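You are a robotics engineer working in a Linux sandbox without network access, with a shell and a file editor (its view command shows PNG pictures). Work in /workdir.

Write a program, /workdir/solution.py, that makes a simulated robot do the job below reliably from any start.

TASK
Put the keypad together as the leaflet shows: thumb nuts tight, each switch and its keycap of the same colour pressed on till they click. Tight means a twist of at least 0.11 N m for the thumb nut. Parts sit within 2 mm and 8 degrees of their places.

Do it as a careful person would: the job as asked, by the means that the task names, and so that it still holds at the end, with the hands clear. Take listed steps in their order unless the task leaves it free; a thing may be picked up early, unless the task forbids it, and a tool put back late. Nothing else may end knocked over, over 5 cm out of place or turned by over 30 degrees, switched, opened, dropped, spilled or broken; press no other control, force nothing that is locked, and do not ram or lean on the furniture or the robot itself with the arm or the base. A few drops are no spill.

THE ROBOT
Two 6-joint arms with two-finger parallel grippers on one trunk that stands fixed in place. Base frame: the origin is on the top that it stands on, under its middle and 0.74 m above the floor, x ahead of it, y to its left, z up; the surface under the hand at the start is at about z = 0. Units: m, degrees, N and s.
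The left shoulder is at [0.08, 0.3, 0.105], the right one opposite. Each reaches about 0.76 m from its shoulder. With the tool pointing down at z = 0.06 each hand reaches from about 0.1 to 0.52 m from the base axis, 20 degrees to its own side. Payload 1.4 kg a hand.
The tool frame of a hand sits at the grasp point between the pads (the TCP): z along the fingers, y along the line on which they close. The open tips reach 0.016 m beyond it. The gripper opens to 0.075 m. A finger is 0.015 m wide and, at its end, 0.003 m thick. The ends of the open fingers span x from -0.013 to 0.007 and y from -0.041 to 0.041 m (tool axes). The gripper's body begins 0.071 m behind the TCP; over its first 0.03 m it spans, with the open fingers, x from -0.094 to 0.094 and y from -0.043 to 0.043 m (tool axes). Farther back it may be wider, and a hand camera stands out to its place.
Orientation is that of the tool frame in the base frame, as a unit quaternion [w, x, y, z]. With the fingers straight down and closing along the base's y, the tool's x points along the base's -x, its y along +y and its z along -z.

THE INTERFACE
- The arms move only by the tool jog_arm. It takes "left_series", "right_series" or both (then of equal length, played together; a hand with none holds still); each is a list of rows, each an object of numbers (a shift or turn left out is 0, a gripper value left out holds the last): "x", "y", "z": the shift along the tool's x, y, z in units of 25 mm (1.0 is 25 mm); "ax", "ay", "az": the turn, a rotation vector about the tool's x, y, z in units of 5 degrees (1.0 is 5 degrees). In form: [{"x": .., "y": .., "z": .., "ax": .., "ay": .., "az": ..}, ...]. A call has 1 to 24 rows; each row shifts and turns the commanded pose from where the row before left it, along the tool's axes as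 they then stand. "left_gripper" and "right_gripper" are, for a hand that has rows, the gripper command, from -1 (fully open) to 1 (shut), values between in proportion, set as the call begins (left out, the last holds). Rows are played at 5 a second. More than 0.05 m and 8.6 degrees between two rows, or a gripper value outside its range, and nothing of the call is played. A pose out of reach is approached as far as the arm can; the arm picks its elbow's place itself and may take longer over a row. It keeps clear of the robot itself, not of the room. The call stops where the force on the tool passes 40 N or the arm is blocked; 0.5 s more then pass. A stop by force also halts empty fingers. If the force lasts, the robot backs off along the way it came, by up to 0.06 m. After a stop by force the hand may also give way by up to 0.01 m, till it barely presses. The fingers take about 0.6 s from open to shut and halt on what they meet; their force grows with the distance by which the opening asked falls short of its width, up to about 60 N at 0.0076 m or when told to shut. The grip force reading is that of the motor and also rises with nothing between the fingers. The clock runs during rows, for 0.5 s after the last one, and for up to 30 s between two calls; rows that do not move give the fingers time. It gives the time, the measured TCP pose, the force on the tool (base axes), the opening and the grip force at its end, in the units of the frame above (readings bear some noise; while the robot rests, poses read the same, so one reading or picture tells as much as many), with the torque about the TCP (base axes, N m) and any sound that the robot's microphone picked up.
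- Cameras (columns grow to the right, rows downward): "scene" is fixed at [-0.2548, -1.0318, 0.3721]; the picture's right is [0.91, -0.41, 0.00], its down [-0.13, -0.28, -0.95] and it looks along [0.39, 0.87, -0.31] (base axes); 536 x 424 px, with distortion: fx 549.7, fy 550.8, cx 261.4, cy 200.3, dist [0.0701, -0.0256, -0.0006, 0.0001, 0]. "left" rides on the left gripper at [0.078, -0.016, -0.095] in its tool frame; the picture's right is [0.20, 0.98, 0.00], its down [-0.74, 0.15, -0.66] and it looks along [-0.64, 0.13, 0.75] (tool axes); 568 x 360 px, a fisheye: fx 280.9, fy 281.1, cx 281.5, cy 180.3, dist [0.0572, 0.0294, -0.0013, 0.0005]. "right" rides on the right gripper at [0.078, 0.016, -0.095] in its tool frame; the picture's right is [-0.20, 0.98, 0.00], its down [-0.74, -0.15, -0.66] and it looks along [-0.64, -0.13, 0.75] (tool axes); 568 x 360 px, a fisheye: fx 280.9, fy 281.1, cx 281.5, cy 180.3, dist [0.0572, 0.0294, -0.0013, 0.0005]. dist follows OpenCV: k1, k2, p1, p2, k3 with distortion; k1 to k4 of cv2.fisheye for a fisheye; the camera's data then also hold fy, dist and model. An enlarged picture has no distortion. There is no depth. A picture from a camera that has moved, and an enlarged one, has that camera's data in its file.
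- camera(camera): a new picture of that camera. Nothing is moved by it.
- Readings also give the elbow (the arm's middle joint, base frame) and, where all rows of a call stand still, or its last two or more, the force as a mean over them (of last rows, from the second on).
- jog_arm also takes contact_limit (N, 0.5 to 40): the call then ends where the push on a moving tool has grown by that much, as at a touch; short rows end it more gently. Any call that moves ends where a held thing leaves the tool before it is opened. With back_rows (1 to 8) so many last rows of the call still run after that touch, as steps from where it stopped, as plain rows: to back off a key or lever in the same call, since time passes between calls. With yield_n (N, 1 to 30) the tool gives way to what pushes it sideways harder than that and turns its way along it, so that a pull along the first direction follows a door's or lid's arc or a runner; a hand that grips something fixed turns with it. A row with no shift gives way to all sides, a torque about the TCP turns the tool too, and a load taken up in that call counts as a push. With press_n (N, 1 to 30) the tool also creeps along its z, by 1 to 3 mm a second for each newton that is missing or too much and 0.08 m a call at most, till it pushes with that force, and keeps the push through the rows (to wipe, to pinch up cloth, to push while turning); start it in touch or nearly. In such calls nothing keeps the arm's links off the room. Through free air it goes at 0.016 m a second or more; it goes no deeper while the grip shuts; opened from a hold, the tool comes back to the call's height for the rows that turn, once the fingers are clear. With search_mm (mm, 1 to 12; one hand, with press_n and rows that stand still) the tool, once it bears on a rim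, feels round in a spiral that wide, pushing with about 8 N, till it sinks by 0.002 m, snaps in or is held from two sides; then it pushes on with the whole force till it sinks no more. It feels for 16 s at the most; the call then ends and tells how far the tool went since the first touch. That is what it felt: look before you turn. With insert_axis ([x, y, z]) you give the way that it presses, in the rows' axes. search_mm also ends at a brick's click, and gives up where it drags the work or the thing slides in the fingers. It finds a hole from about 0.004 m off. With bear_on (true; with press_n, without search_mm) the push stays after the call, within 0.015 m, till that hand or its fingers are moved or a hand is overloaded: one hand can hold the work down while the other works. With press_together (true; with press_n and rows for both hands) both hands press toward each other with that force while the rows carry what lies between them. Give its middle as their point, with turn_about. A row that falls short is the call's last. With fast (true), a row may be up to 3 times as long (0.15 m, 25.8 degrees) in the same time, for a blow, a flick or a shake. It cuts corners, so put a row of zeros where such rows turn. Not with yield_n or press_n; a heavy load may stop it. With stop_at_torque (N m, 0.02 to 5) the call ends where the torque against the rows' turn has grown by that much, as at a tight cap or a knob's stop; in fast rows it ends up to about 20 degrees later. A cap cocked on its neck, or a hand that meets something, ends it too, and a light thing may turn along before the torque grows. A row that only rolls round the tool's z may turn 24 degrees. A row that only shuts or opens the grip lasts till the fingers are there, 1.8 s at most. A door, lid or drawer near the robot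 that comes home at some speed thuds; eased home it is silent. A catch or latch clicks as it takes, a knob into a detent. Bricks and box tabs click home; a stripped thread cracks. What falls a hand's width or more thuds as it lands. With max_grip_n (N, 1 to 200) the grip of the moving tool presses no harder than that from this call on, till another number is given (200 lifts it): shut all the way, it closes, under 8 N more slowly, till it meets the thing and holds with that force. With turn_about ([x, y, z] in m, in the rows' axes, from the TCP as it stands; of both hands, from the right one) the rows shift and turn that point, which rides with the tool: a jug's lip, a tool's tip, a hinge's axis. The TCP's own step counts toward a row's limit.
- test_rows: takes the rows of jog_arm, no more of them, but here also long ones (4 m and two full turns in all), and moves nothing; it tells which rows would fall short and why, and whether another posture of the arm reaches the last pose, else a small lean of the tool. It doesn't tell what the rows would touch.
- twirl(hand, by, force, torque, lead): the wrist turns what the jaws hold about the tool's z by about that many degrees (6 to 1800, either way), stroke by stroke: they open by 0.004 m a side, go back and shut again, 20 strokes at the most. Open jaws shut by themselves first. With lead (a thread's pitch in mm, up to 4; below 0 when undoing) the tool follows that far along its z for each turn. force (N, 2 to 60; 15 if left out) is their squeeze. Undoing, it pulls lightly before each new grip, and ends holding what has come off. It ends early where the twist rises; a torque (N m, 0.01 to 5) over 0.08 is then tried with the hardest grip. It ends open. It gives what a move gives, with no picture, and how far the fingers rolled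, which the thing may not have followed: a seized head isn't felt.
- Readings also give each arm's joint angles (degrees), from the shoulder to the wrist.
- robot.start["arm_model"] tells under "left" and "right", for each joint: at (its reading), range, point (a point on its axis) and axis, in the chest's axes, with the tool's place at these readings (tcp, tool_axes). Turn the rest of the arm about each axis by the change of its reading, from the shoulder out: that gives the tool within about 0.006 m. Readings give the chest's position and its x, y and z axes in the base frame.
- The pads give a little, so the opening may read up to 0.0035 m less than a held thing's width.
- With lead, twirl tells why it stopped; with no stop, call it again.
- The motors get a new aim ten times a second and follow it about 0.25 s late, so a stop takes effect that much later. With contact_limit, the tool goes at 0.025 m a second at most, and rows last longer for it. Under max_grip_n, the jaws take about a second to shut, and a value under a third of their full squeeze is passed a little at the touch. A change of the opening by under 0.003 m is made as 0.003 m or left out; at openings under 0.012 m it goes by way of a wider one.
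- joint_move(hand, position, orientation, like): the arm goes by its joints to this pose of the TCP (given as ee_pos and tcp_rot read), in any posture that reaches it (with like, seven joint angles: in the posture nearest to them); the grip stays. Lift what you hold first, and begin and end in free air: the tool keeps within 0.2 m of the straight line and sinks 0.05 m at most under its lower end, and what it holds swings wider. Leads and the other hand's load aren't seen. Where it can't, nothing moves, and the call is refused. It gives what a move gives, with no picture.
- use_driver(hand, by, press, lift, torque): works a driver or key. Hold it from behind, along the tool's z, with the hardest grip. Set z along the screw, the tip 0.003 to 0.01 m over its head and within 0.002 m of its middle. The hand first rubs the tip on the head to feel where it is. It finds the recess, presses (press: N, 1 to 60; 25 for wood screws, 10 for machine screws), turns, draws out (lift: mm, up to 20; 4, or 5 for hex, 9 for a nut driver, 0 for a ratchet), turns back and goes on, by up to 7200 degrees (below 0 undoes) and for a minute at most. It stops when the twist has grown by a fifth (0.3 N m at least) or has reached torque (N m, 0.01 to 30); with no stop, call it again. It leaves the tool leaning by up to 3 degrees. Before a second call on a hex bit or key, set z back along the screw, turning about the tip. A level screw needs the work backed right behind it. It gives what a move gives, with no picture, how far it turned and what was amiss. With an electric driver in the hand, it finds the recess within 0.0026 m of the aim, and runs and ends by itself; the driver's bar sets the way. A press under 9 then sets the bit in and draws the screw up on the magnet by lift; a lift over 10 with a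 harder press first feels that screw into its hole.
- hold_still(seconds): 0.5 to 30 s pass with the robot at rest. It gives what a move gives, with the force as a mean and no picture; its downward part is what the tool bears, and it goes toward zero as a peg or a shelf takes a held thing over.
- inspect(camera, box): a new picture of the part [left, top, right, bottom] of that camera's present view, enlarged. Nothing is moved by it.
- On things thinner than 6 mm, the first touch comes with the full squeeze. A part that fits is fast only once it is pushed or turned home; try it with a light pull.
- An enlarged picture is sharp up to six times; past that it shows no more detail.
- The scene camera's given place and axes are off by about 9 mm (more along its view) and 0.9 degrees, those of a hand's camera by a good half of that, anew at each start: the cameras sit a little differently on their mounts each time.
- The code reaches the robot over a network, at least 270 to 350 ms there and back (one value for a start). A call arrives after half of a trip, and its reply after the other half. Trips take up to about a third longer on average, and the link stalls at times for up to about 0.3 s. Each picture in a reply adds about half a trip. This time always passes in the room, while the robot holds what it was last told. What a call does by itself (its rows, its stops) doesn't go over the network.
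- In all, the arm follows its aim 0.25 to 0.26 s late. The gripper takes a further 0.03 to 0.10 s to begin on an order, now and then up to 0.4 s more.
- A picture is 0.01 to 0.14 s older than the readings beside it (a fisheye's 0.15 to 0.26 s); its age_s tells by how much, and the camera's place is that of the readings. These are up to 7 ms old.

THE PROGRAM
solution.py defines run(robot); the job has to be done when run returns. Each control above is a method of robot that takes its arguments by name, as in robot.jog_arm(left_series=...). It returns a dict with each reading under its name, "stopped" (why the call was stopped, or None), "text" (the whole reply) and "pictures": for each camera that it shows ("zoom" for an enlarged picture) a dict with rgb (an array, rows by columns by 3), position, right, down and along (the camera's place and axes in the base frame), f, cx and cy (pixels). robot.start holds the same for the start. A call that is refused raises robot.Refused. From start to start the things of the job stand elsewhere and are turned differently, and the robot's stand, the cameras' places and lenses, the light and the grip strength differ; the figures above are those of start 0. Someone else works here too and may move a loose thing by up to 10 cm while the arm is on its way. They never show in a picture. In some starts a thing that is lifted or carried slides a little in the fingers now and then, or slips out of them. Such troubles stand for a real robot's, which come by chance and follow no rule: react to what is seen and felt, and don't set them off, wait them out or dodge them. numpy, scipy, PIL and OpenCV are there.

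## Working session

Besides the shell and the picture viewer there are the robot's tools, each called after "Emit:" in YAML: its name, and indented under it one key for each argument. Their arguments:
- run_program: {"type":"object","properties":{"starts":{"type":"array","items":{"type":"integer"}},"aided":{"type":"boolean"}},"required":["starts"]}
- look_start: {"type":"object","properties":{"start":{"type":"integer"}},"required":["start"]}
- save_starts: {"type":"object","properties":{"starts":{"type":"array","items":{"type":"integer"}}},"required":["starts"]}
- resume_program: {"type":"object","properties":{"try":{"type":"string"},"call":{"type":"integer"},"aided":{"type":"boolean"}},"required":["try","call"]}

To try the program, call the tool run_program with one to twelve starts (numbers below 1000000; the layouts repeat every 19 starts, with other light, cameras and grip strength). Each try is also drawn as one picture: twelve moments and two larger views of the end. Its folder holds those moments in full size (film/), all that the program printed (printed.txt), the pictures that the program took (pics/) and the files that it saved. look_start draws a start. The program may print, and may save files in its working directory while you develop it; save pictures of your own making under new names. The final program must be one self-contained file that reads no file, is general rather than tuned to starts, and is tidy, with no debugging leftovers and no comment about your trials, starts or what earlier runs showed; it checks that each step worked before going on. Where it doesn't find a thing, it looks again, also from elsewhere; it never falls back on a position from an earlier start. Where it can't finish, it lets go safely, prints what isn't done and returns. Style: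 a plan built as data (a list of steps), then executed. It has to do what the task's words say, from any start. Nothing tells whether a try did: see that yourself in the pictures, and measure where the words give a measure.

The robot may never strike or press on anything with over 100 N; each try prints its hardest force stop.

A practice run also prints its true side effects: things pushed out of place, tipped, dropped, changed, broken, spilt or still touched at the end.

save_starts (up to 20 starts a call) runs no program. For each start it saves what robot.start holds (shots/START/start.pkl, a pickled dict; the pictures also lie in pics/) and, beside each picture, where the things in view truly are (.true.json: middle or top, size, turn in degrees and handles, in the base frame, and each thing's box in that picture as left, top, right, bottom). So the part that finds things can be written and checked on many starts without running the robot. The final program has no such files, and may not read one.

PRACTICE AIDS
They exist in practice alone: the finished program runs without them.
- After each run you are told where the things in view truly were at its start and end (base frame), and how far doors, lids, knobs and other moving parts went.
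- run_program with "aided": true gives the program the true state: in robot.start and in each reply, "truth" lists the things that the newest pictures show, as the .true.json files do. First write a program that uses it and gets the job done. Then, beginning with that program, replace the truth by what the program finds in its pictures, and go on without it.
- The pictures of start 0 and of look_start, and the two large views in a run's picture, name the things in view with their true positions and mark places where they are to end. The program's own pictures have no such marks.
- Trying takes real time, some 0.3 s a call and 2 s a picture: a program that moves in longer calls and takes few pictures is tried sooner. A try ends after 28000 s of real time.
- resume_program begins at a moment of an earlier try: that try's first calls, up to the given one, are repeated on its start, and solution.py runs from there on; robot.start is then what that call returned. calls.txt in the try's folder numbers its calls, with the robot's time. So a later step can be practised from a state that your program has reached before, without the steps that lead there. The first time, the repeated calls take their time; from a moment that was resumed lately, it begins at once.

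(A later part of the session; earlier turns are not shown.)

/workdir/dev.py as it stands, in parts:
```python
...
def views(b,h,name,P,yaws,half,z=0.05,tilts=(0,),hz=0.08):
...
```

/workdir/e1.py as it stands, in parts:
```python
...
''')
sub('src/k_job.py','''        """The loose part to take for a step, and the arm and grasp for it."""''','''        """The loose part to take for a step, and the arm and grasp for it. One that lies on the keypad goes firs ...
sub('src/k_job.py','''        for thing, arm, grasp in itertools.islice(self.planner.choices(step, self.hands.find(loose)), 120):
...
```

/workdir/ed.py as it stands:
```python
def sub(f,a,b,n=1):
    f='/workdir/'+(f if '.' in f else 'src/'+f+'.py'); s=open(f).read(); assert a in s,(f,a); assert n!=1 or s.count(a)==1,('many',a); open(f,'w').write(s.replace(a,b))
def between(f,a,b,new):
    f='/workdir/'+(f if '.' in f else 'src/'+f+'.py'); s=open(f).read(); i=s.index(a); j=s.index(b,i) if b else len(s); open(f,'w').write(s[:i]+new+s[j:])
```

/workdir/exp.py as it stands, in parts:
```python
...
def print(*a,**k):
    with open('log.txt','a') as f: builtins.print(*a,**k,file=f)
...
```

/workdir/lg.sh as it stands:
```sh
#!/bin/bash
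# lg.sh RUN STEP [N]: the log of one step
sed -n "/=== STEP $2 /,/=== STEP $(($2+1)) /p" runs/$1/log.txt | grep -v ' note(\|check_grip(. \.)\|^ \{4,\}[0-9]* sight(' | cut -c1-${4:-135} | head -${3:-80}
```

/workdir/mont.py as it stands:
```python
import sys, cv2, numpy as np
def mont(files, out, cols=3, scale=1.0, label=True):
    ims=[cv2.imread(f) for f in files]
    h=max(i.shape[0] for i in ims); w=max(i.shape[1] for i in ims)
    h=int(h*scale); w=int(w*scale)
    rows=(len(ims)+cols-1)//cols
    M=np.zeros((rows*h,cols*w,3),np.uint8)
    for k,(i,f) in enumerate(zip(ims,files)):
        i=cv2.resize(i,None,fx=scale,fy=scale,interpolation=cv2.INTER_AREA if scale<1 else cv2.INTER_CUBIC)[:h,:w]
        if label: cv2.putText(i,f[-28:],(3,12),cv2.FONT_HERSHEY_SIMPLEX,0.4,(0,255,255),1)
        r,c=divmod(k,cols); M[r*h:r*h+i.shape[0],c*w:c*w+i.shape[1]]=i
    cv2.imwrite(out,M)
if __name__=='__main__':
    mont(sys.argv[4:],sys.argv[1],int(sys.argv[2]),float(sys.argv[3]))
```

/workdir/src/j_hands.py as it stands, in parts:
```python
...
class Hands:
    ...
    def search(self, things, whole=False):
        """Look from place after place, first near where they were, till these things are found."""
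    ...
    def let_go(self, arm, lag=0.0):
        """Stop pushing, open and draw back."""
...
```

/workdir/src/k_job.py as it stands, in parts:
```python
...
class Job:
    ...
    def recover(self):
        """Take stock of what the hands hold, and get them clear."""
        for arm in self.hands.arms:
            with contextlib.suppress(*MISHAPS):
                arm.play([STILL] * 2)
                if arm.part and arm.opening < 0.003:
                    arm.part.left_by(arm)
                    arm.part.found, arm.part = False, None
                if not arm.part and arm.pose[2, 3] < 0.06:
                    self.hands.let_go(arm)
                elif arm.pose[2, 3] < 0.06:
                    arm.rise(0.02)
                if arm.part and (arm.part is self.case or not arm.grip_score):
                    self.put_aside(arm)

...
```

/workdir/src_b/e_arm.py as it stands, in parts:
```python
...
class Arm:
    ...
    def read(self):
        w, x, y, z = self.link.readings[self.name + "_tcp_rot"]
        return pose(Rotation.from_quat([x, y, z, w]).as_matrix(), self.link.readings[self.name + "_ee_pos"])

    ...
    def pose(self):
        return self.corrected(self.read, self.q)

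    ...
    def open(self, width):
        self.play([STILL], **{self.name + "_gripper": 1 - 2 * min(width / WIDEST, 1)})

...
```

```bash
cd /workdir && ./lg.sh 065_start63 12 400 140 | sed -n '/FORCED DROP/,$p' | grep -v 'travel(\|open(\|scan(\|= (' | head -50
```

```text
FORCED DROP 12
  !! seat forced drop
PRINT click the orange keycap: forced drop
  1079 search([orange keycap])
      1085 rec hue 6 [360. 296.  30.] keycap 0.69 <351 289 41 h0 t8> tilt 8
      1086 rec hue 25 [698. 406.   9.] switch 0.28 <811 456 -51 h-38 t53> tilt 53
      1087 rec hue 42 [353. 162.  30.] nut 0.98 <356 163 19 h-113 t0> tilt 0
      1088 rec hue 42 [361. 335.  30.] nut 1.01 <363 336 20 h-40 t0> tilt 0
      1089 rec hue 23 [699. 412.   9.] nut 0.50 <684 406 24 h99 t30> tilt 150
      1090 rec hue 13 [677. 408.   9.] switch 0.41 <667 406 19 h-43 t61> tilt 61
      1091 rec hue 23 [362. 272.  30.] keycap 0.29 <327 257 86 h65 t53> tilt 127
      1096 rec hue 12 [662. 426.   9.] switch 0.21 <733 474 -33 h46 t88> tilt 92
      1097 rec hue 42 [356. 335.  30.] keycap 0.58 <355 328 30 h-36 t67> tilt 67
      1098 rec hue 42 [356. 163.  30.] nut 1.00 <357 164 19 h-45 t0> tilt 0
      1103 rec hue 6 [360. 297.  30.] keycap 1.05 <361 298 29 h-2 t0> tilt 0
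      1104 rec hue 42 [354. 164.  30.] nut 0.96 <356 164 21 h-134 t1> tilt 1
      1105 rec hue 42 [361. 336.  30.] nut 1.00 <363 337 20 h-45 t0> tilt 0
      1106 rec hue 23 [365. 269.  30.] keycap 0.36 <339 269 76 h74 t50> tilt 130
      1114 rec hue 4 [ 370. -367.    9.] switch 0.40 <374 -358 4 h176 t88> tilt 92
      1115 rec hue 17 [ 471. -882.    9.] keycap 0.47 <426 -755 52 h-94 t44> tilt 44
      1116 rec hue 17 [ 471. -882.    9.] keycap 0.42 <429 -744 64 h-37 t43> tilt 137
      1121 rec hue 41 [ 397. -591.    9.] keycap 0.39 <400 -577 21 h87 t89> tilt 91
      1146 rec hue 9 [ 385. -357.    9.] switch 0.69 <337 -398 33 h25 t83> tilt 83
      1147 rec hue 15 [ 315. -832.    9.] None 0.00 <0 0 0 h0 t0> tilt 0
      1148 rec hue 46 [ 364. -482.    9.] None 0.00 <0 0 0 h0 t0> tilt 0
      1149 rec hue 23 [ 366. -365.    9.] switch 0.42 <338 -397 33 h27 t87> tilt 87
      1150 rec hue 13 [ 396. -352.    9.] switch 0.62 <330 -403 37 h25 t82> tilt 82
      1157 rec hue 5 [361. 295.  30.] keycap 0.09 <341 333 101 h69 t89> tilt 91
      1158 rec hue 42 [363. 338.  30.] nut 0.98 <363 335 20 h-150 t1> tilt 1
      1163 rec hue 43 [354. 164.  30.] nut 1.03 <357 164 20 h-78 t0> tilt 0
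      1174 rec hue 14 [ 324. -795.    9.] None 0.00 <0 0 0 h0 t0> tilt 0
      1175 rec hue 14 [ 324. -795.    9.] None 0.00 <0 0 0 h0 t0> tilt 0
      1182 rec hue 42 [362. 335.  30.] nut 0.98 <363 334 20 h-124 t0> tilt 0
      1209 rec hue 42 [ 384. -494.    9.] keycap 0.33 <395 -451 52 h-166 t85> tilt 85
      1216 rec hue 30 [632. -20.   9.] nut 0.83 <653 -47 -15 h-121 t38> tilt 38
      1217 rec hue 44 [355. 166.  30.] nut 1.02 <356 162 19 h-173 t0> tilt 0
      1218 rec hue 23 [631. -14.   9.] nut 0.80 <657 -31 -3 h52 t37> tilt 143
      1223 rec hue 37 [-137. -382.    9.] switch 0.23 <-228 -477 -15 h54 t89> tilt 91
      1230 rec hue 32 [-169. -546.    9.] switch 0.08 <-66 -497 113 h180 t90> tilt 90
      1231 rec hue 32 [-170. -546.    9.] switch 0.08 <-64 -497 113 h179 t89> tilt 89
      1238 rec hue 8 [644. 417.   9.] switch 0.33 <640 421 16 h-141 t87> tilt 87
      1239 rec hue 8 [639. 404.   9.] switch 0.30 <670 409 -20 h26 t83> tilt 83
      1240 rec hue 41 [362. 331.  30.] nut 0.79 <363 336 21 h23 t7> tilt 7
      1259 rec hue 32 [ -55. -762.    9.] keycap 0.35 <10 -756 68 h-128 t90> tilt 90
      1266 rec hue 44 [355. 163.  30.] nut 1.02 <357 162 19 h-161 t2> tilt 2
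      1288 rec hue 43 [353. 168.  30.] nut 1.03 <356 163 21 h179 t0> tilt 0
      1305 rec hue 36 [ -53. -401.    9.] keycap 0.89 <-45 -301 15 h165 t15> tilt 15
      1310 rec hue 43 [354. 164.  30.] nut 1.07 <357 164 21 h-78 t0> tilt 0
      1317 rec hue 36 [ -80. -737.    9.] keycap 0.64 <-106 -872 -2 h-147 t83> tilt 97
      1318 rec hue 33 [-234. -932.    9.] keycap 0.31 <-155 -1071 83 h-119 t90> tilt 90
```

```bash
cd /workdir && for s in 57 59 63 67; do echo "== $s scans $(grep -c ' scan(' runs/065_start$s/log.txt) $(stat -c %y runs/065_start$s/log.txt)"; grep 'PRINT\|=== STEP' runs/065_start$s/log.txt | cut -c1-110 | grep -v '=== STEP [0-2] ' | uniq -c | tail -32 | grep -v 'STEP' ; grep '=== STEP' runs/065_start$s/log.txt | tail -1; ls -la runs/065_start$s/step*.pkl | awk '{printf "%d ", $5/1e6}'; echo; done; dmesg 2>/dev/null | tail -3; sed -n 1,75p src/c_fit.py
```

```text
== 57 scans 103 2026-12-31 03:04:32.691597984 +0000
      1 PRINT tighten the brass nut: forced drop
      1 PRINT click the yellow switch: forced drop
      1 PRINT click the green switch: it doesn't lie on its seat
      1 PRINT click the blue switch: the right arm was stopped in row 2 (right hand): the force on the tool passed its
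      1 PRINT click the blue switch: forced drop
      1 PRINT click the orange keycap: forced drop
      1 PRINT click the orange keycap: the orange keycap isn't where it was
      1 PRINT click the yellow keycap: it doesn't lie on its seat
      1 PRINT click the green keycap: forced drop
      2 PRINT click the green keycap: the green keycap isn't to be found
=== STEP 14 click the green keycap call 1316 t 1856 real 1825
56 73 83 56 56 56 59 66 
== 59 scans 78 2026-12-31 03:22:25.259643223 +0000
      1 PRINT tighten the brass nut: forced drop
      1 PRINT click the yellow switch: forced drop
      1 PRINT click the yellow switch: the yellow switch isn't where it was
      1 PRINT click the yellow switch: the yellow switch doesn't go onto its seat
      1 PRINT click the green switch: it doesn't lie on its seat
      1 PRINT click the blue switch: forced drop
      1 PRINT click the orange keycap: forced drop
      1 PRINT click the yellow keycap: it doesn't lie on its seat
      1 PRINT click the yellow keycap: the yellow keycap isn't to be found
      1 PRINT click the green keycap: forced drop
=== STEP 14 click the green keycap call 1786 t 2432 real 2478
46 59 186 46 46 49 49 52 
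== 63 scans 170 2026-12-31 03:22:36.227643686 +0000
      1 PRINT tighten the brass nut: forced drop
      1 PRINT click the yellow switch: forced drop
      1 PRINT click the yellow switch: the left arm was stopped in row 2 (left hand): the force on the tool passed its
      1 PRINT click the green switch: it doesn't lie on its seat
      1 PRINT click the blue switch: forced drop
      1 PRINT click the blue switch: the blue switch isn't where it was
      1 PRINT click the orange keycap: forced drop
      1 PRINT click the orange keycap: the orange keycap isn't to be found
      3 PRINT click the orange keycap: there is no way to take it
      1 PRINT click the orange keycap: the orange keycap isn't to be found
      6 PRINT click the orange keycap: there is no way to take it
=== STEP 12 click the orange keycap call 1056 t 1537 real 1488
52 69 52 52 56 56 62 
== 67 scans 284 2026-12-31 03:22:25.279643224 +0000
      1 PRINT tighten the brass nut: forced drop
      1 PRINT click the yellow switch: forced drop
      1 PRINT click the green switch: it doesn't lie on its seat
      1 PRINT click the blue switch: forced drop
      7 PRINT click the blue switch: the blue switch isn't to be found
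=== STEP 9 click the blue switch call 798 t 1188 real 1164
46 46 46 53 53 56 


# ---------------------------------------------------------------- pictures and pose fitting

class View:
    """A picture with its lens and the camera's pose (eye) in the base frame."""

    def __init__(self, picture, eye):
        self.rgb = np.ascontiguousarray(picture["rgb"]) if "rgb" in picture else None
        self.eye = eye
        self.f = np.array([picture["f"], picture.get("fy", picture["f"])])
        self.c = np.array([picture["cx"], picture["cy"]])
        self.lens = picture.get("model") if "dist" in picture else None
        self.dist = np.asarray(picture.get("dist", ()), float)
        self.cues, self.smoothed, self.colours = {}, {}, None

    @property
    def size(self):
        return np.array(self.rgb.shape[1::-1])

    def project(self, points):
        """Pixels of points of the base frame."""
        P = apply(inv(self.eye), points)
        if self.lens == "fisheye":
            r = np.hypot(P[..., 0], P[..., 1]) + 1e-12
            a = np.arctan2(r, P[..., 2])
            bent = a * np.polyval(np.r_[self.dist[::-1], 1], np.minimum(a, 1.5) ** 2)
            return P[..., :2] * (bent / r)[..., None] * self.f + self.c
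        flat = P[..., :2] / np.maximum(P[..., 2:], 1e-3)
        if self.lens:
            r2 = np.minimum((flat ** 2).sum(-1, keepdims=True), 1.0)
            flat = flat * (1 + self.dist[0] * r2 + self.dist[1] * r2 ** 2)
        return flat * self.f + self.c

    def rays(self, pixels):
        """Directions, in the base frame, in which these pixels look."""
        flat = ((np.asarray(pixels, float) - self.c) / self.f).reshape(-1, 1, 2)
        if self.lens:
            lens = cv2.fisheye if self.lens == "fisheye" else cv2
            flat = lens.undistortPoints(flat, np.eye(3), self.dist)
        rays = unit(np.c_[flat.reshape(-1, 2), np.ones(len(flat))]) @ self.eye[:3, :3].T
        return rays.reshape(np.shape(pixels)[:-1] + (3,))

    def on_level(self, pixels, z):
        """Where the rays of these pixels meet the level z."""
        rays = self.rays(pixels)
        reach = (z - self.eye[2, 3]) / np.minimum(rays[..., 2:], -1e-3)
        return self.eye[:3, 3] + rays * reach

    def inside(self, pixels, margin=0):
        return np.all((pixels >= margin) & (pixels <= self.size - 1 - margin), axis=-1)

    def scale(self, point):
        """Pixels per metre at a point."""
        return self.f[0] / max(apply(inv(self.eye), point)[2], 0.01)

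    def channels(self, blur):
        """Brightness, two colour differences and the cue pictures, smoothed."""
        key = blur, tuple(map(id, self.cues.values()))
        if key not in self.smoothed:
            r, g, b = self.rgb.astype(np.float32).transpose(2, 0, 1)
            layers = [(r + g + b) / 3, 0.8 * (r - g), 0.7 * ((r + g) / 2 - b), *self.cues.values()]
            self.smoothed[key] = [cv2.GaussianBlur(np.float32(a), (0, 0), blur) for a in layers]
        return self.smoothed[key]


@dataclass
class Fit:
    """A fitted pose, the share of its visible edges that were found, and its uncertainty."""
    T: np.ndarray
    score: float = 0.0
    seen: float = 0.0
    cov: np.ndarray = field(default_factory=lambda: np.eye(6))
```

```bash
cd /workdir && sed -n 1,75p src/f_find.py; grep -n "views" src/*.py | grep -v "^src/c_fit"
```

```text
# ---------------------------------------------------------------- finding things in pictures

HUES = {"red": 2, "orange": 23, "yellow": 47, "green": 133, "blue": 225, "purple": 277, "brass": 39}
USUAL_SCORE = {"case": 0.8, "board": 0.85, "plate": 0.85, "nut": 0.78, "switch": 0.72, "keycap": 0.9}
HUE_BANDS = ((-25, 13), (13, 70), (100, 175), (195, 252), (252, 335))


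def colours(view):
    """Hue (degrees), saturation and greenness of each pixel."""
    if view.colours is None:
        rgb = cv2.GaussianBlur(view.rgb, (0, 0), 0.6 if view.lens else 1.2).astype(np.float32) + 3
        hue, saturation, _ = cv2.cvtColor(rgb / 258, cv2.COLOR_RGB2HSV).transpose(2, 0, 1)
        view.colours = wrap(hue - 150) + 150, saturation, np.log(rgb[..., 1] ** 2 / rgb[..., 0] / rgb[..., 2])
    return view.colours


def tinted(view, low, high):
    """Which pixels have a strong colour within these hues."""
    hue, saturation, _ = colours(view)
    return (hue > low) & (hue <= high) & (saturation > np.where((hue > 15) & (hue < 70), 0.5, 0.42))


def set_tint(view, hue):
    """Mark the pixels of this hue that are more strongly coloured than the table and the trays."""
    hues, saturation, _ = colours(view)
    low, high = (hue - 19, hue + 19) if hue < 70 else (85, 175) if hue < 185 else HUE_BANDS[3 + (hue > 252)]
    near = (hues > low) & (hues <= high)
    border = np.abs(np.indices(near.shape).T / near.shape - 0.5).T.max(0) > 0.33
    ground = saturation[border & near & (saturation < 0.46)]
    least = np.percentile(ground, 70) + 0.12 if len(ground) > 0.06 * border.sum() else 0
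    view.cues["tint"] = np.float32(near & (saturation > np.clip(least, 0.25 if hue > 252 else 0.33, 0.52)))


def blobs(view, bands):
    """Coloured patches as large as a small part would be: their hues and outlines."""
    found = []
    for band in bands:
        mask = tinted(view, *band) & ~cover(view, view.hiders)
        mask = cv2.morphologyEx(np.uint8(mask), cv2.MORPH_CLOSE, np.ones((3, 3), np.uint8))
        for outline in cv2.findContours(mask, cv2.RETR_EXTERNAL, cv2.CHAIN_APPROX_SIMPLE)[0]:
            if len(outline) < 4:
                continue
            outline = cv2.convexHull(outline)[:, 0]
            centre, sides, _ = cv2.minAreaRect(outline)
            place = view.on_level(np.array(centre), 0.009)
            distance = norm(place - view.eye[:3, 3])
            width, length = np.sort(sides) * distance / view.f[0] / MM
            if view.inside(outline, 6).all() and distance < 0.6 and 9 < length < 36 and width > 4.5:
                patch = cv2.fillConvexPoly(np.zeros_like(mask), outline, 1) & mask
                found.append((float(np.median(colours(view)[0][patch > 0])), outline))
    return found


def on_table(view, point):
    """Whether the table or a tray shows round a point, as it doesn't round a drawing on a leaflet."""
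    pixels = view.project(point + np.c_[circle(50, sides=24), np.zeros(24)] * MM)
    columns, rows = np.int32(pixels).clip(0, view.size - 1).T
    hue, saturation, greenness = (layer[rows, columns] for layer in colours(view))
    return np.mean((abs(greenness - 0.52) < 0.28) | ((abs(hue - 30) < 15) & (abs(saturation - 0.32) < 0.12))) > 0.2


def coloured_area(view, kind, T):
    """Which pixels the coloured body of a small part would fill."""
    mask = np.zeros(view.size[::-1], np.uint8)
    solids = SHAPES[kind].solids
    for _, _, corners, cue in solids[::1 if apply(inv(T), view.eye[:3, 3])[2] > 5 * MM else -1]:
        pixels = np.int32(view.project(apply(T, corners)).clip(-3000, 3000) * 16)
        cv2.fillConvexPoly(mask, cv2.convexHull(pixels), int(cue == "tint"), shift=4)
    return mask


def outlines_of(mask, pixels_per_mm):
    """Convex outlines of a mask's patches, without slivers."""
src/e_arm.py:277:        views = [self.look(apply(self.pose, (0, y, 0.006)), 0.024) for y in (-0.035, 0.035)]
src/e_arm.py:278:        for view in views:
src/e_arm.py:284:            best = max(best, fit_shape(views, shape, start, (5, 3, 1.5, 0.8, 0.4), prior=prior), key=score_of)
src/g_room.py:100:        self.arms, self.views, self.first_seen = arms, [], {}
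src/g_room.py:113:        for view in self.views:
src/g_room.py:117:        for_green, against = (sum(view.ground == value for view in self.views) for value in (2, 1))
src/i_eyes.py:123:        self.room.views.append(view)
src/j_hands.py:66:        self.room.views = self.room.views or [HandView(arm.lens, arm) for arm in self.arms]
```

```bash
cd /workdir && python - <<'EOF'
from ed import *
sub('src/i_eyes.py','''        self.room.views.append(view)
''','''        self.room.views.append(view)
        del self.room.views[30:-10]
''')
EOF
./lg.sh 065_start67 9 2000 130 | sed -n '/FORCED DROP/,$p' | grep 'rec hue 2[0-9][0-9]' | head -12; echo; ./lg.sh 065_start57 14 2000 130 | sed -n '/FORCED DROP/,$p' | grep 'rec hue 1[0-9][0-9]' | head -12; echo; ./lg.sh 065_start59 14 2000 130 | sed -n '/FORCED DROP/,$p' | grep 'rec hue 1[0-9][0-9]' | head; echo; ./lg.sh 065_start59 13 2000 130 | sed -n '/FORCED UNSEEN/,$p' | grep 'rec hue [45][0-9] \|choose' | head -20
for r in 67:9 57:14 59:14; do s=${r%:*}; k=${r#*:}; ./lg.sh 065_start$s $k 2000 130 | sed -n '/FORCED DROP/,$p' | grep -m2 ' scan('; done
```

```text
      877 rec hue 226 [306.  41.  30.] switch 0.84 <316 46 20 h25 t77> tilt 103
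      888 rec hue 223 [308.  39.  30.] switch 0.54 <310 48 28 h175 t90> tilt 90
      889 rec hue 223 [308.  39.  30.] switch 0.60 <310 49 28 h175 t85> tilt 95
      939 rec hue 226 [  9. -57.   9.] None 0.00 <0 0 0 h0 t0> tilt 0
      940 rec hue 226 [  9. -57.   9.] None 0.00 <0 0 0 h0 t0> tilt 0
      959 rec hue 219 [230.  28.   9.] keycap 1.07 <220 58 -5 h92 t1> tilt 1
      966 rec hue 221 [223.  65.   9.] keycap 1.05 <221 60 -1 h-178 t0> tilt 0
      1068 rec hue 225 [-97.  11.   9.] keycap 0.15 <16 41 69 h167 t64> tilt 64
      1069 rec hue 225 [-97.  11.   9.] keycap 0.14 <38 48 86 h166 t65> tilt 65
      1100 rec hue 224 [309.  39.  30.] switch 0.69 <309 53 32 h172 t74> tilt 106
      1101 rec hue 224 [309.  39.  30.] switch 0.71 <310 49 28 h175 t75> tilt 105
      1182 rec hue 225 [-85. -74.   9.] keycap 0.62 <-96 -82 1 h-167 t30> tilt 30

      1347 rec hue 120 [ 324. -197.   30.] switch 0.90 <331 -198 16 h-78 t1> tilt 1
      1358 rec hue 119 [ 327. -201.   30.] switch 1.03 <330 -197 17 h12 t1> tilt 1
      1359 rec hue 124 [ 323. -201.   30.] switch 1.03 <330 -197 17 h12 t1> tilt 1
      1374 rec hue 124 [ 243. -646.    9.] None 0.00 <0 0 0 h0 t0> tilt 0
      1375 rec hue 125 [ 243. -647.    9.] None 0.00 <0 0 0 h0 t0> tilt 0
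      1381 rec hue 123 [ 164. -601.    9.] None 0.00 <0 0 0 h0 t0> tilt 0
      1382 rec hue 126 [ 162. -604.    9.] None 0.00 <0 0 0 h0 t0> tilt 0
      1389 rec hue 126 [ 329. -202.   30.] switch 0.98 <330 -197 17 h12 t1> tilt 1
      1390 rec hue 129 [ 330. -204.   30.] switch 0.99 <330 -197 17 h12 t1> tilt 1
      1408 rec hue 121 [ 326. -208.   30.] switch 0.92 <332 -192 13 h13 t2> tilt 2
      1414 rec hue 126 [ 146. -681.    9.] None 0.00 <0 0 0 h0 t0> tilt 0
      1415 rec hue 127 [ 146. -687.    9.] None 0.00 <0 0 0 h0 t0> tilt 0

      1818 rec hue 114 [294.  63.  30.] switch 1.13 <302 62 17 h-91 t0> tilt 0
      1827 rec hue 116 [295.  60.  30.] switch 0.99 <301 62 16 h-1 t1> tilt 1
      1852 rec hue 123 [233. 482.   9.] None 0.00 <0 0 0 h0 t0> tilt 0
      1871 rec hue 140 [ 328. -476.    9.] None 0.00 <0 0 0 h0 t0> tilt 0
      1900 rec hue 141 [ 328. -467.    9.] None 0.00 <0 0 0 h0 t0> tilt 0
      1907 rec hue 133 [378. 259.   9.] None 0.00 <0 0 0 h0 t0> tilt 0
      1908 rec hue 133 [379. 262.   9.] None 0.00 <0 0 0 h0 t0> tilt 0
      1921 rec hue 117 [253. 553.   9.] None 0.00 <0 0 0 h0 t0> tilt 0
      1926 rec hue 132 [313. 578.   9.] keycap 0.34 <302 557 43 h-136 t49> tilt 131
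      1927 rec hue 132 [314. 575.   9.] keycap 0.30 <303 555 44 h126 t34> tilt 146

      1486 rec hue 45 [304.  80.  30.] keycap 0.36 <265 83 69 h16 t84> tilt 96
      1495 rec hue 44 [303.  79.  30.] keycap 0.36 <277 93 64 h-93 t89> tilt 91
      1529 rec hue 45 [-30. 244.   9.] None 0.00 <0 0 0 h0 t0> tilt 0
      1532 rec hue 40 [-89. 342.   9.] keycap 0.09 <-52 353 45 h166 t85> tilt 85
      1548 rec hue 42 [304.  62.  30.] keycap 0.71 <301 74 27 h-87 t46> tilt 46
      1559 rec hue 42 [305. -28.  30.] nut 0.80 <305 -35 31 h16 t3> tilt 3
      1560 rec hue 42 [305. -28.  30.] nut 0.80 <303 -24 27 h13 t7> tilt 7
      1567 rec hue 40 [298. -14.  30.] nut 1.00 <298 -17 20 h-177 t0> tilt 0
      1568 rec hue 40 [298. -15.  30.] nut 1.00 <298 -17 20 h-178 t0> tilt 0
      1599 rec hue 40 [ 325. -879.    9.] None 0.00 <0 0 0 h0 t0> tilt 0
      1600 rec hue 41 [ 323. -877.    9.] None 0.00 <0 0 0 h0 t0> tilt 0
      1638 rec hue 42 [301.  53.  30.] switch 0.63 <298 85 42 h-20 t81> tilt 99
      1639 rec hue 44 [300. 162.  30.] nut 1.04 <302 156 22 h177 t0> tilt 0
      1652 rec hue 40 [299. -13.  30.] nut 1.03 <299 -17 21 h-177 t0> tilt 0
      1653 rec hue 40 [300. -13.  30.] nut 1.02 <299 -17 21 h-179 t0> tilt 0
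      1654 rec hue 43 [303.  68.  30.] keycap 0.72 <304 58 18 h87 t74> tilt 74
      1661 rec hue 42 [-119. -277.    9.] keycap 0.17 <-11 -330 57 h154 t77> tilt 77
      1662 rec hue 42 [-119. -277.    9.] nut 0.71 <-535 -254 -4 h-12 t89> tilt 91
      1681 rec hue 47 [311.  78.  30.] keycap 0.77 <287 67 50 h161 t62> tilt 118
      1718 rec hue 43 [297.  60.  30.] keycap 0.32 <306 102 42 h-101 t8> tilt 8
    875 scan(L)
    886 scan(L)
    1345 scan(R)
    1351 scan(R)
    1816 scan(L)
    1821 scan(L)
```

```bash
cd /workdir && python mont.py v/lost.png 3 0.75 runs/065_start67/dbg/0877_rec.jpg runs/065_start67/dbg/1101_rec.jpg runs/065_start57/dbg/1358_rec.jpg runs/065_start59/dbg/1818_rec.jpg runs/065_start59/dbg/1486_rec.jpg runs/065_start63/dbg/1106_rec.jpg; ls v/lost.png
```

```text
v/lost.png
```

View /workdir/v/lost.png

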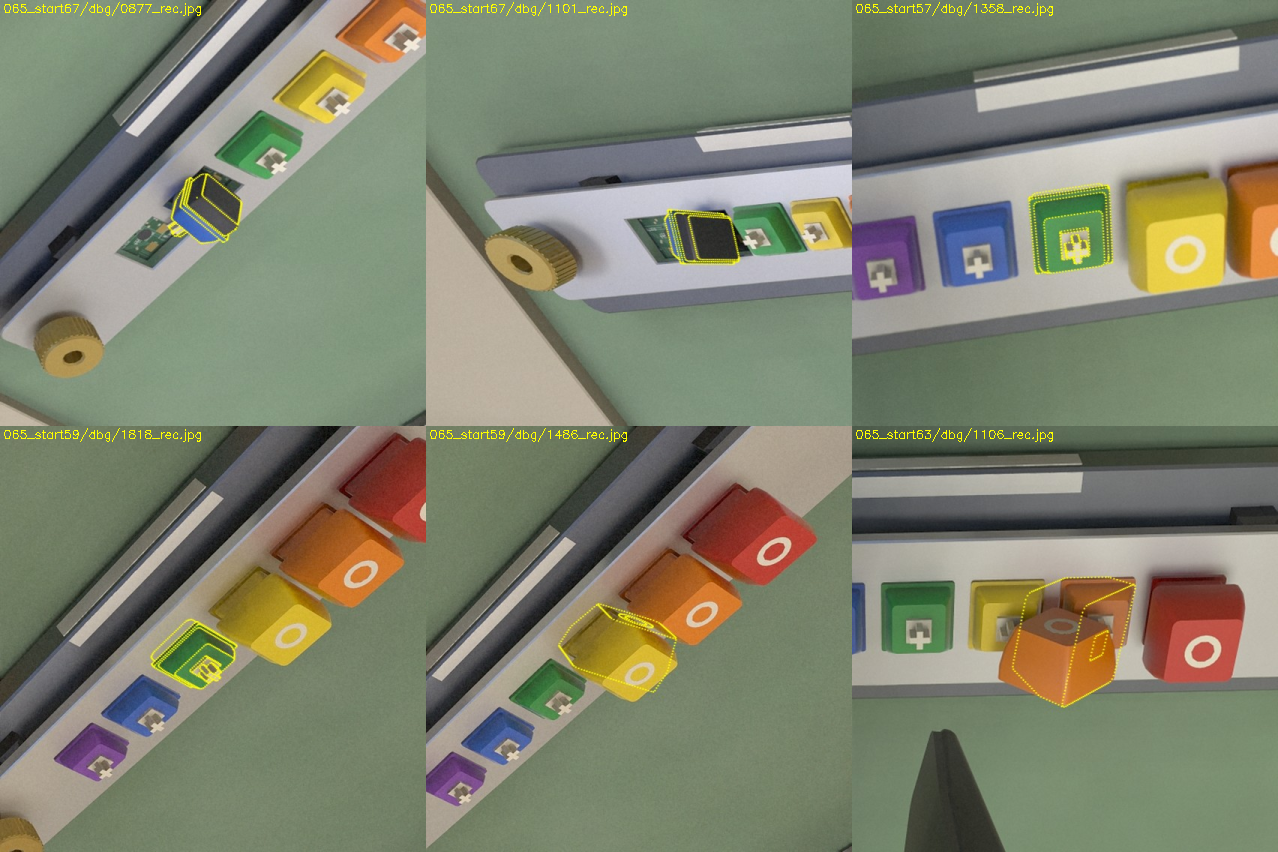

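```bash
cd /workdir && ./lg.sh 065_start57 14 2000 130 | grep -B6 -A12 'FORCED DROP' | cut -c1-120; ls runs/065_start57/dbg | awk -F_ '$1>=1338 && $1<=1392' | grep scan | tr '\n' ' '; ls runs/065_start59/dbg | awk -F_ '$1>=1810 && $1<=1850' | grep scan | tr '\n' ' '; f57=$(ls runs/065_start57/dbg/13[4-9]*_scan.jpg | head -3); f59=$(ls runs/065_start59/dbg/18[1-4]*_scan.jpg | head -3); python mont.py v/lost2.png 2 1.1 $f57 $f59
```

```text
1332 seat(R <10 0 29 h180 t0>)
  1335 travel(R <330 -199 66 h102 t1>) -> None  
    1336 refit case 1.04 n663 d [ 0.3 -0.2 -0.6 -0.1 -0.1  0.1]
  1336 sight(R) -> . 1.04 
  1338 settle(R <328 -180 62 h102 t1> 0.002 2) -> None [-0.2 -0.7  0.7  0.   0.1 -0.4] 
  1339 open(R 0.029) -> None F[-0.5, -0.2, -0.3] w28.9 tw 0.05 
FORCED DROP 14
  !! seat forced drop
PRINT click the green keycap: forced drop
  1341 search([green keycap])
    1342 open(R 0.013) -> None F[-0.5, 0.3, 0.8] w16.6 tw 0.00 
    1345 travel(R <251 -109 150 h-135 t0>) -> None  
    1345 scan(R)
      1347 rec hue 120 [ 324. -197.   30.] switch 0.90 <331 -198 16 h-78 t1> tilt 1
      = (1, array([-0.3, -1.8, -0.2]))
    1348 open(R 0.013) -> None F[0.2, -0.4, -0.1] w16.6 tw -0.02 
    1351 travel(R <251 -109 150 h135 t0>) -> None  
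    1351 scan(R)
      = (1, array([-0.3, -1.8, -0.2]))
1347_scan.jpg 1352_scan.jpg 1359_scan.jpg 1366_scan.jpg 1375_scan.jpg 1382_scan.jpg 1390_scan.jpg 1818_scan.jpg 1822_scan.jpg 1827_scan.jpg 1833_scan.jpg 1839_scan.jpg 1845_scan.jpg 
```

View /workdir/v/lost2.png

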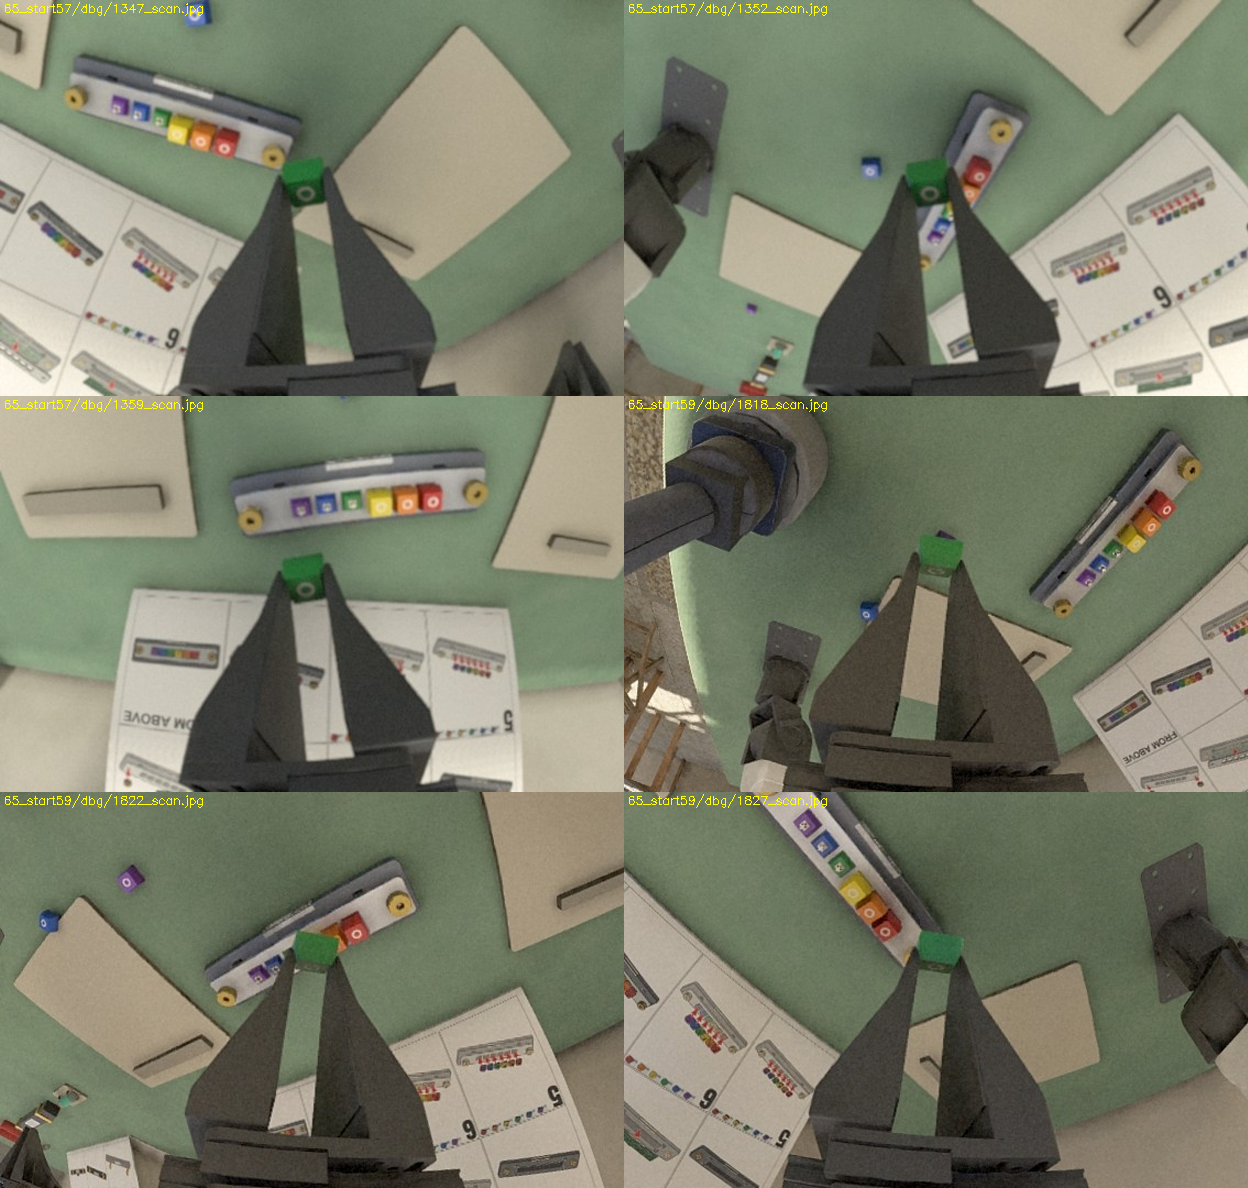

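```bash
cd /workdir && python - <<'EOF'
from ed import *
sub('src/k_job.py','''                if not arm.part and arm.pose[2, 3] < 0.06:
                    self.hands.let_go(arm)
''','''                if not arm.part and arm.pose[2, 3] < 0.075:
                    self.hands.let_go(arm)
''')
EOF
./build.sh && awk 'length>120' solution.py | wc -l && cat head.txt && python - <<'EOF'
import ast,re,collections
src=open('/workdir/solution.py').read(); t=ast.parse(src)
names=collections.Counter(re.findall(r'[A-Za-z_]\w*',src))
defs=[n.name for n in ast.walk(t) if isinstance(n,(ast.FunctionDef,ast.ClassDef))]
defs+=[x.id for n in t.body if isinstance(n,ast.Assign) for tg in n.targets for x in ast.walk(tg) if isinstance(x,ast.Name)]
defs+=[(a.asname or a.name).split('.')[0] for n in t.body if isinstance(n,(ast.Import,ast.ImportFrom)) for a in n.names]
print('used once:',[d for d in defs if names[d]<2])
print([l for l in src.split('\n') if re.search(r'\bopen\(["\']|pickle|imwrite|truth|print\(|start \d|trial',l)])
EOF
grep -n "def rise" -A8 src/e_arm.py
```

```text
2585 solution.py
0
"""Puts the keypad together: board and plate into the case, thumb nuts tight, switches and keycaps clicked on.

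The job is PLAN, a list of steps. The parts are found by fitting their shapes to the pictures of the hands'
cameras, and are steered onto their seats by sight, since the arms' readings are not exact enough for that.
"""
used once: ['run']
['                print(f"{step}: {trouble}")', '    print("Not done: " + ", ".join(map(str, undone)) if undone else "The keypad is put together.")']
226:    def rise(self, height):
227-        """Go up by this much, swinging in where the arm can't go straight up."""
228-        goal = raised(self.pose, height)
229-        if self.joints(goal, 1) is not None:
230-            self.settle(goal, 0.2 * height, 3)
231-        short = (goal - self.pose)[2, 3]
232-        if short > 0.3 * height:
233-            self.trace(self.path([self.chain.lifted(self.q, short)]), rest=1)
234-
```

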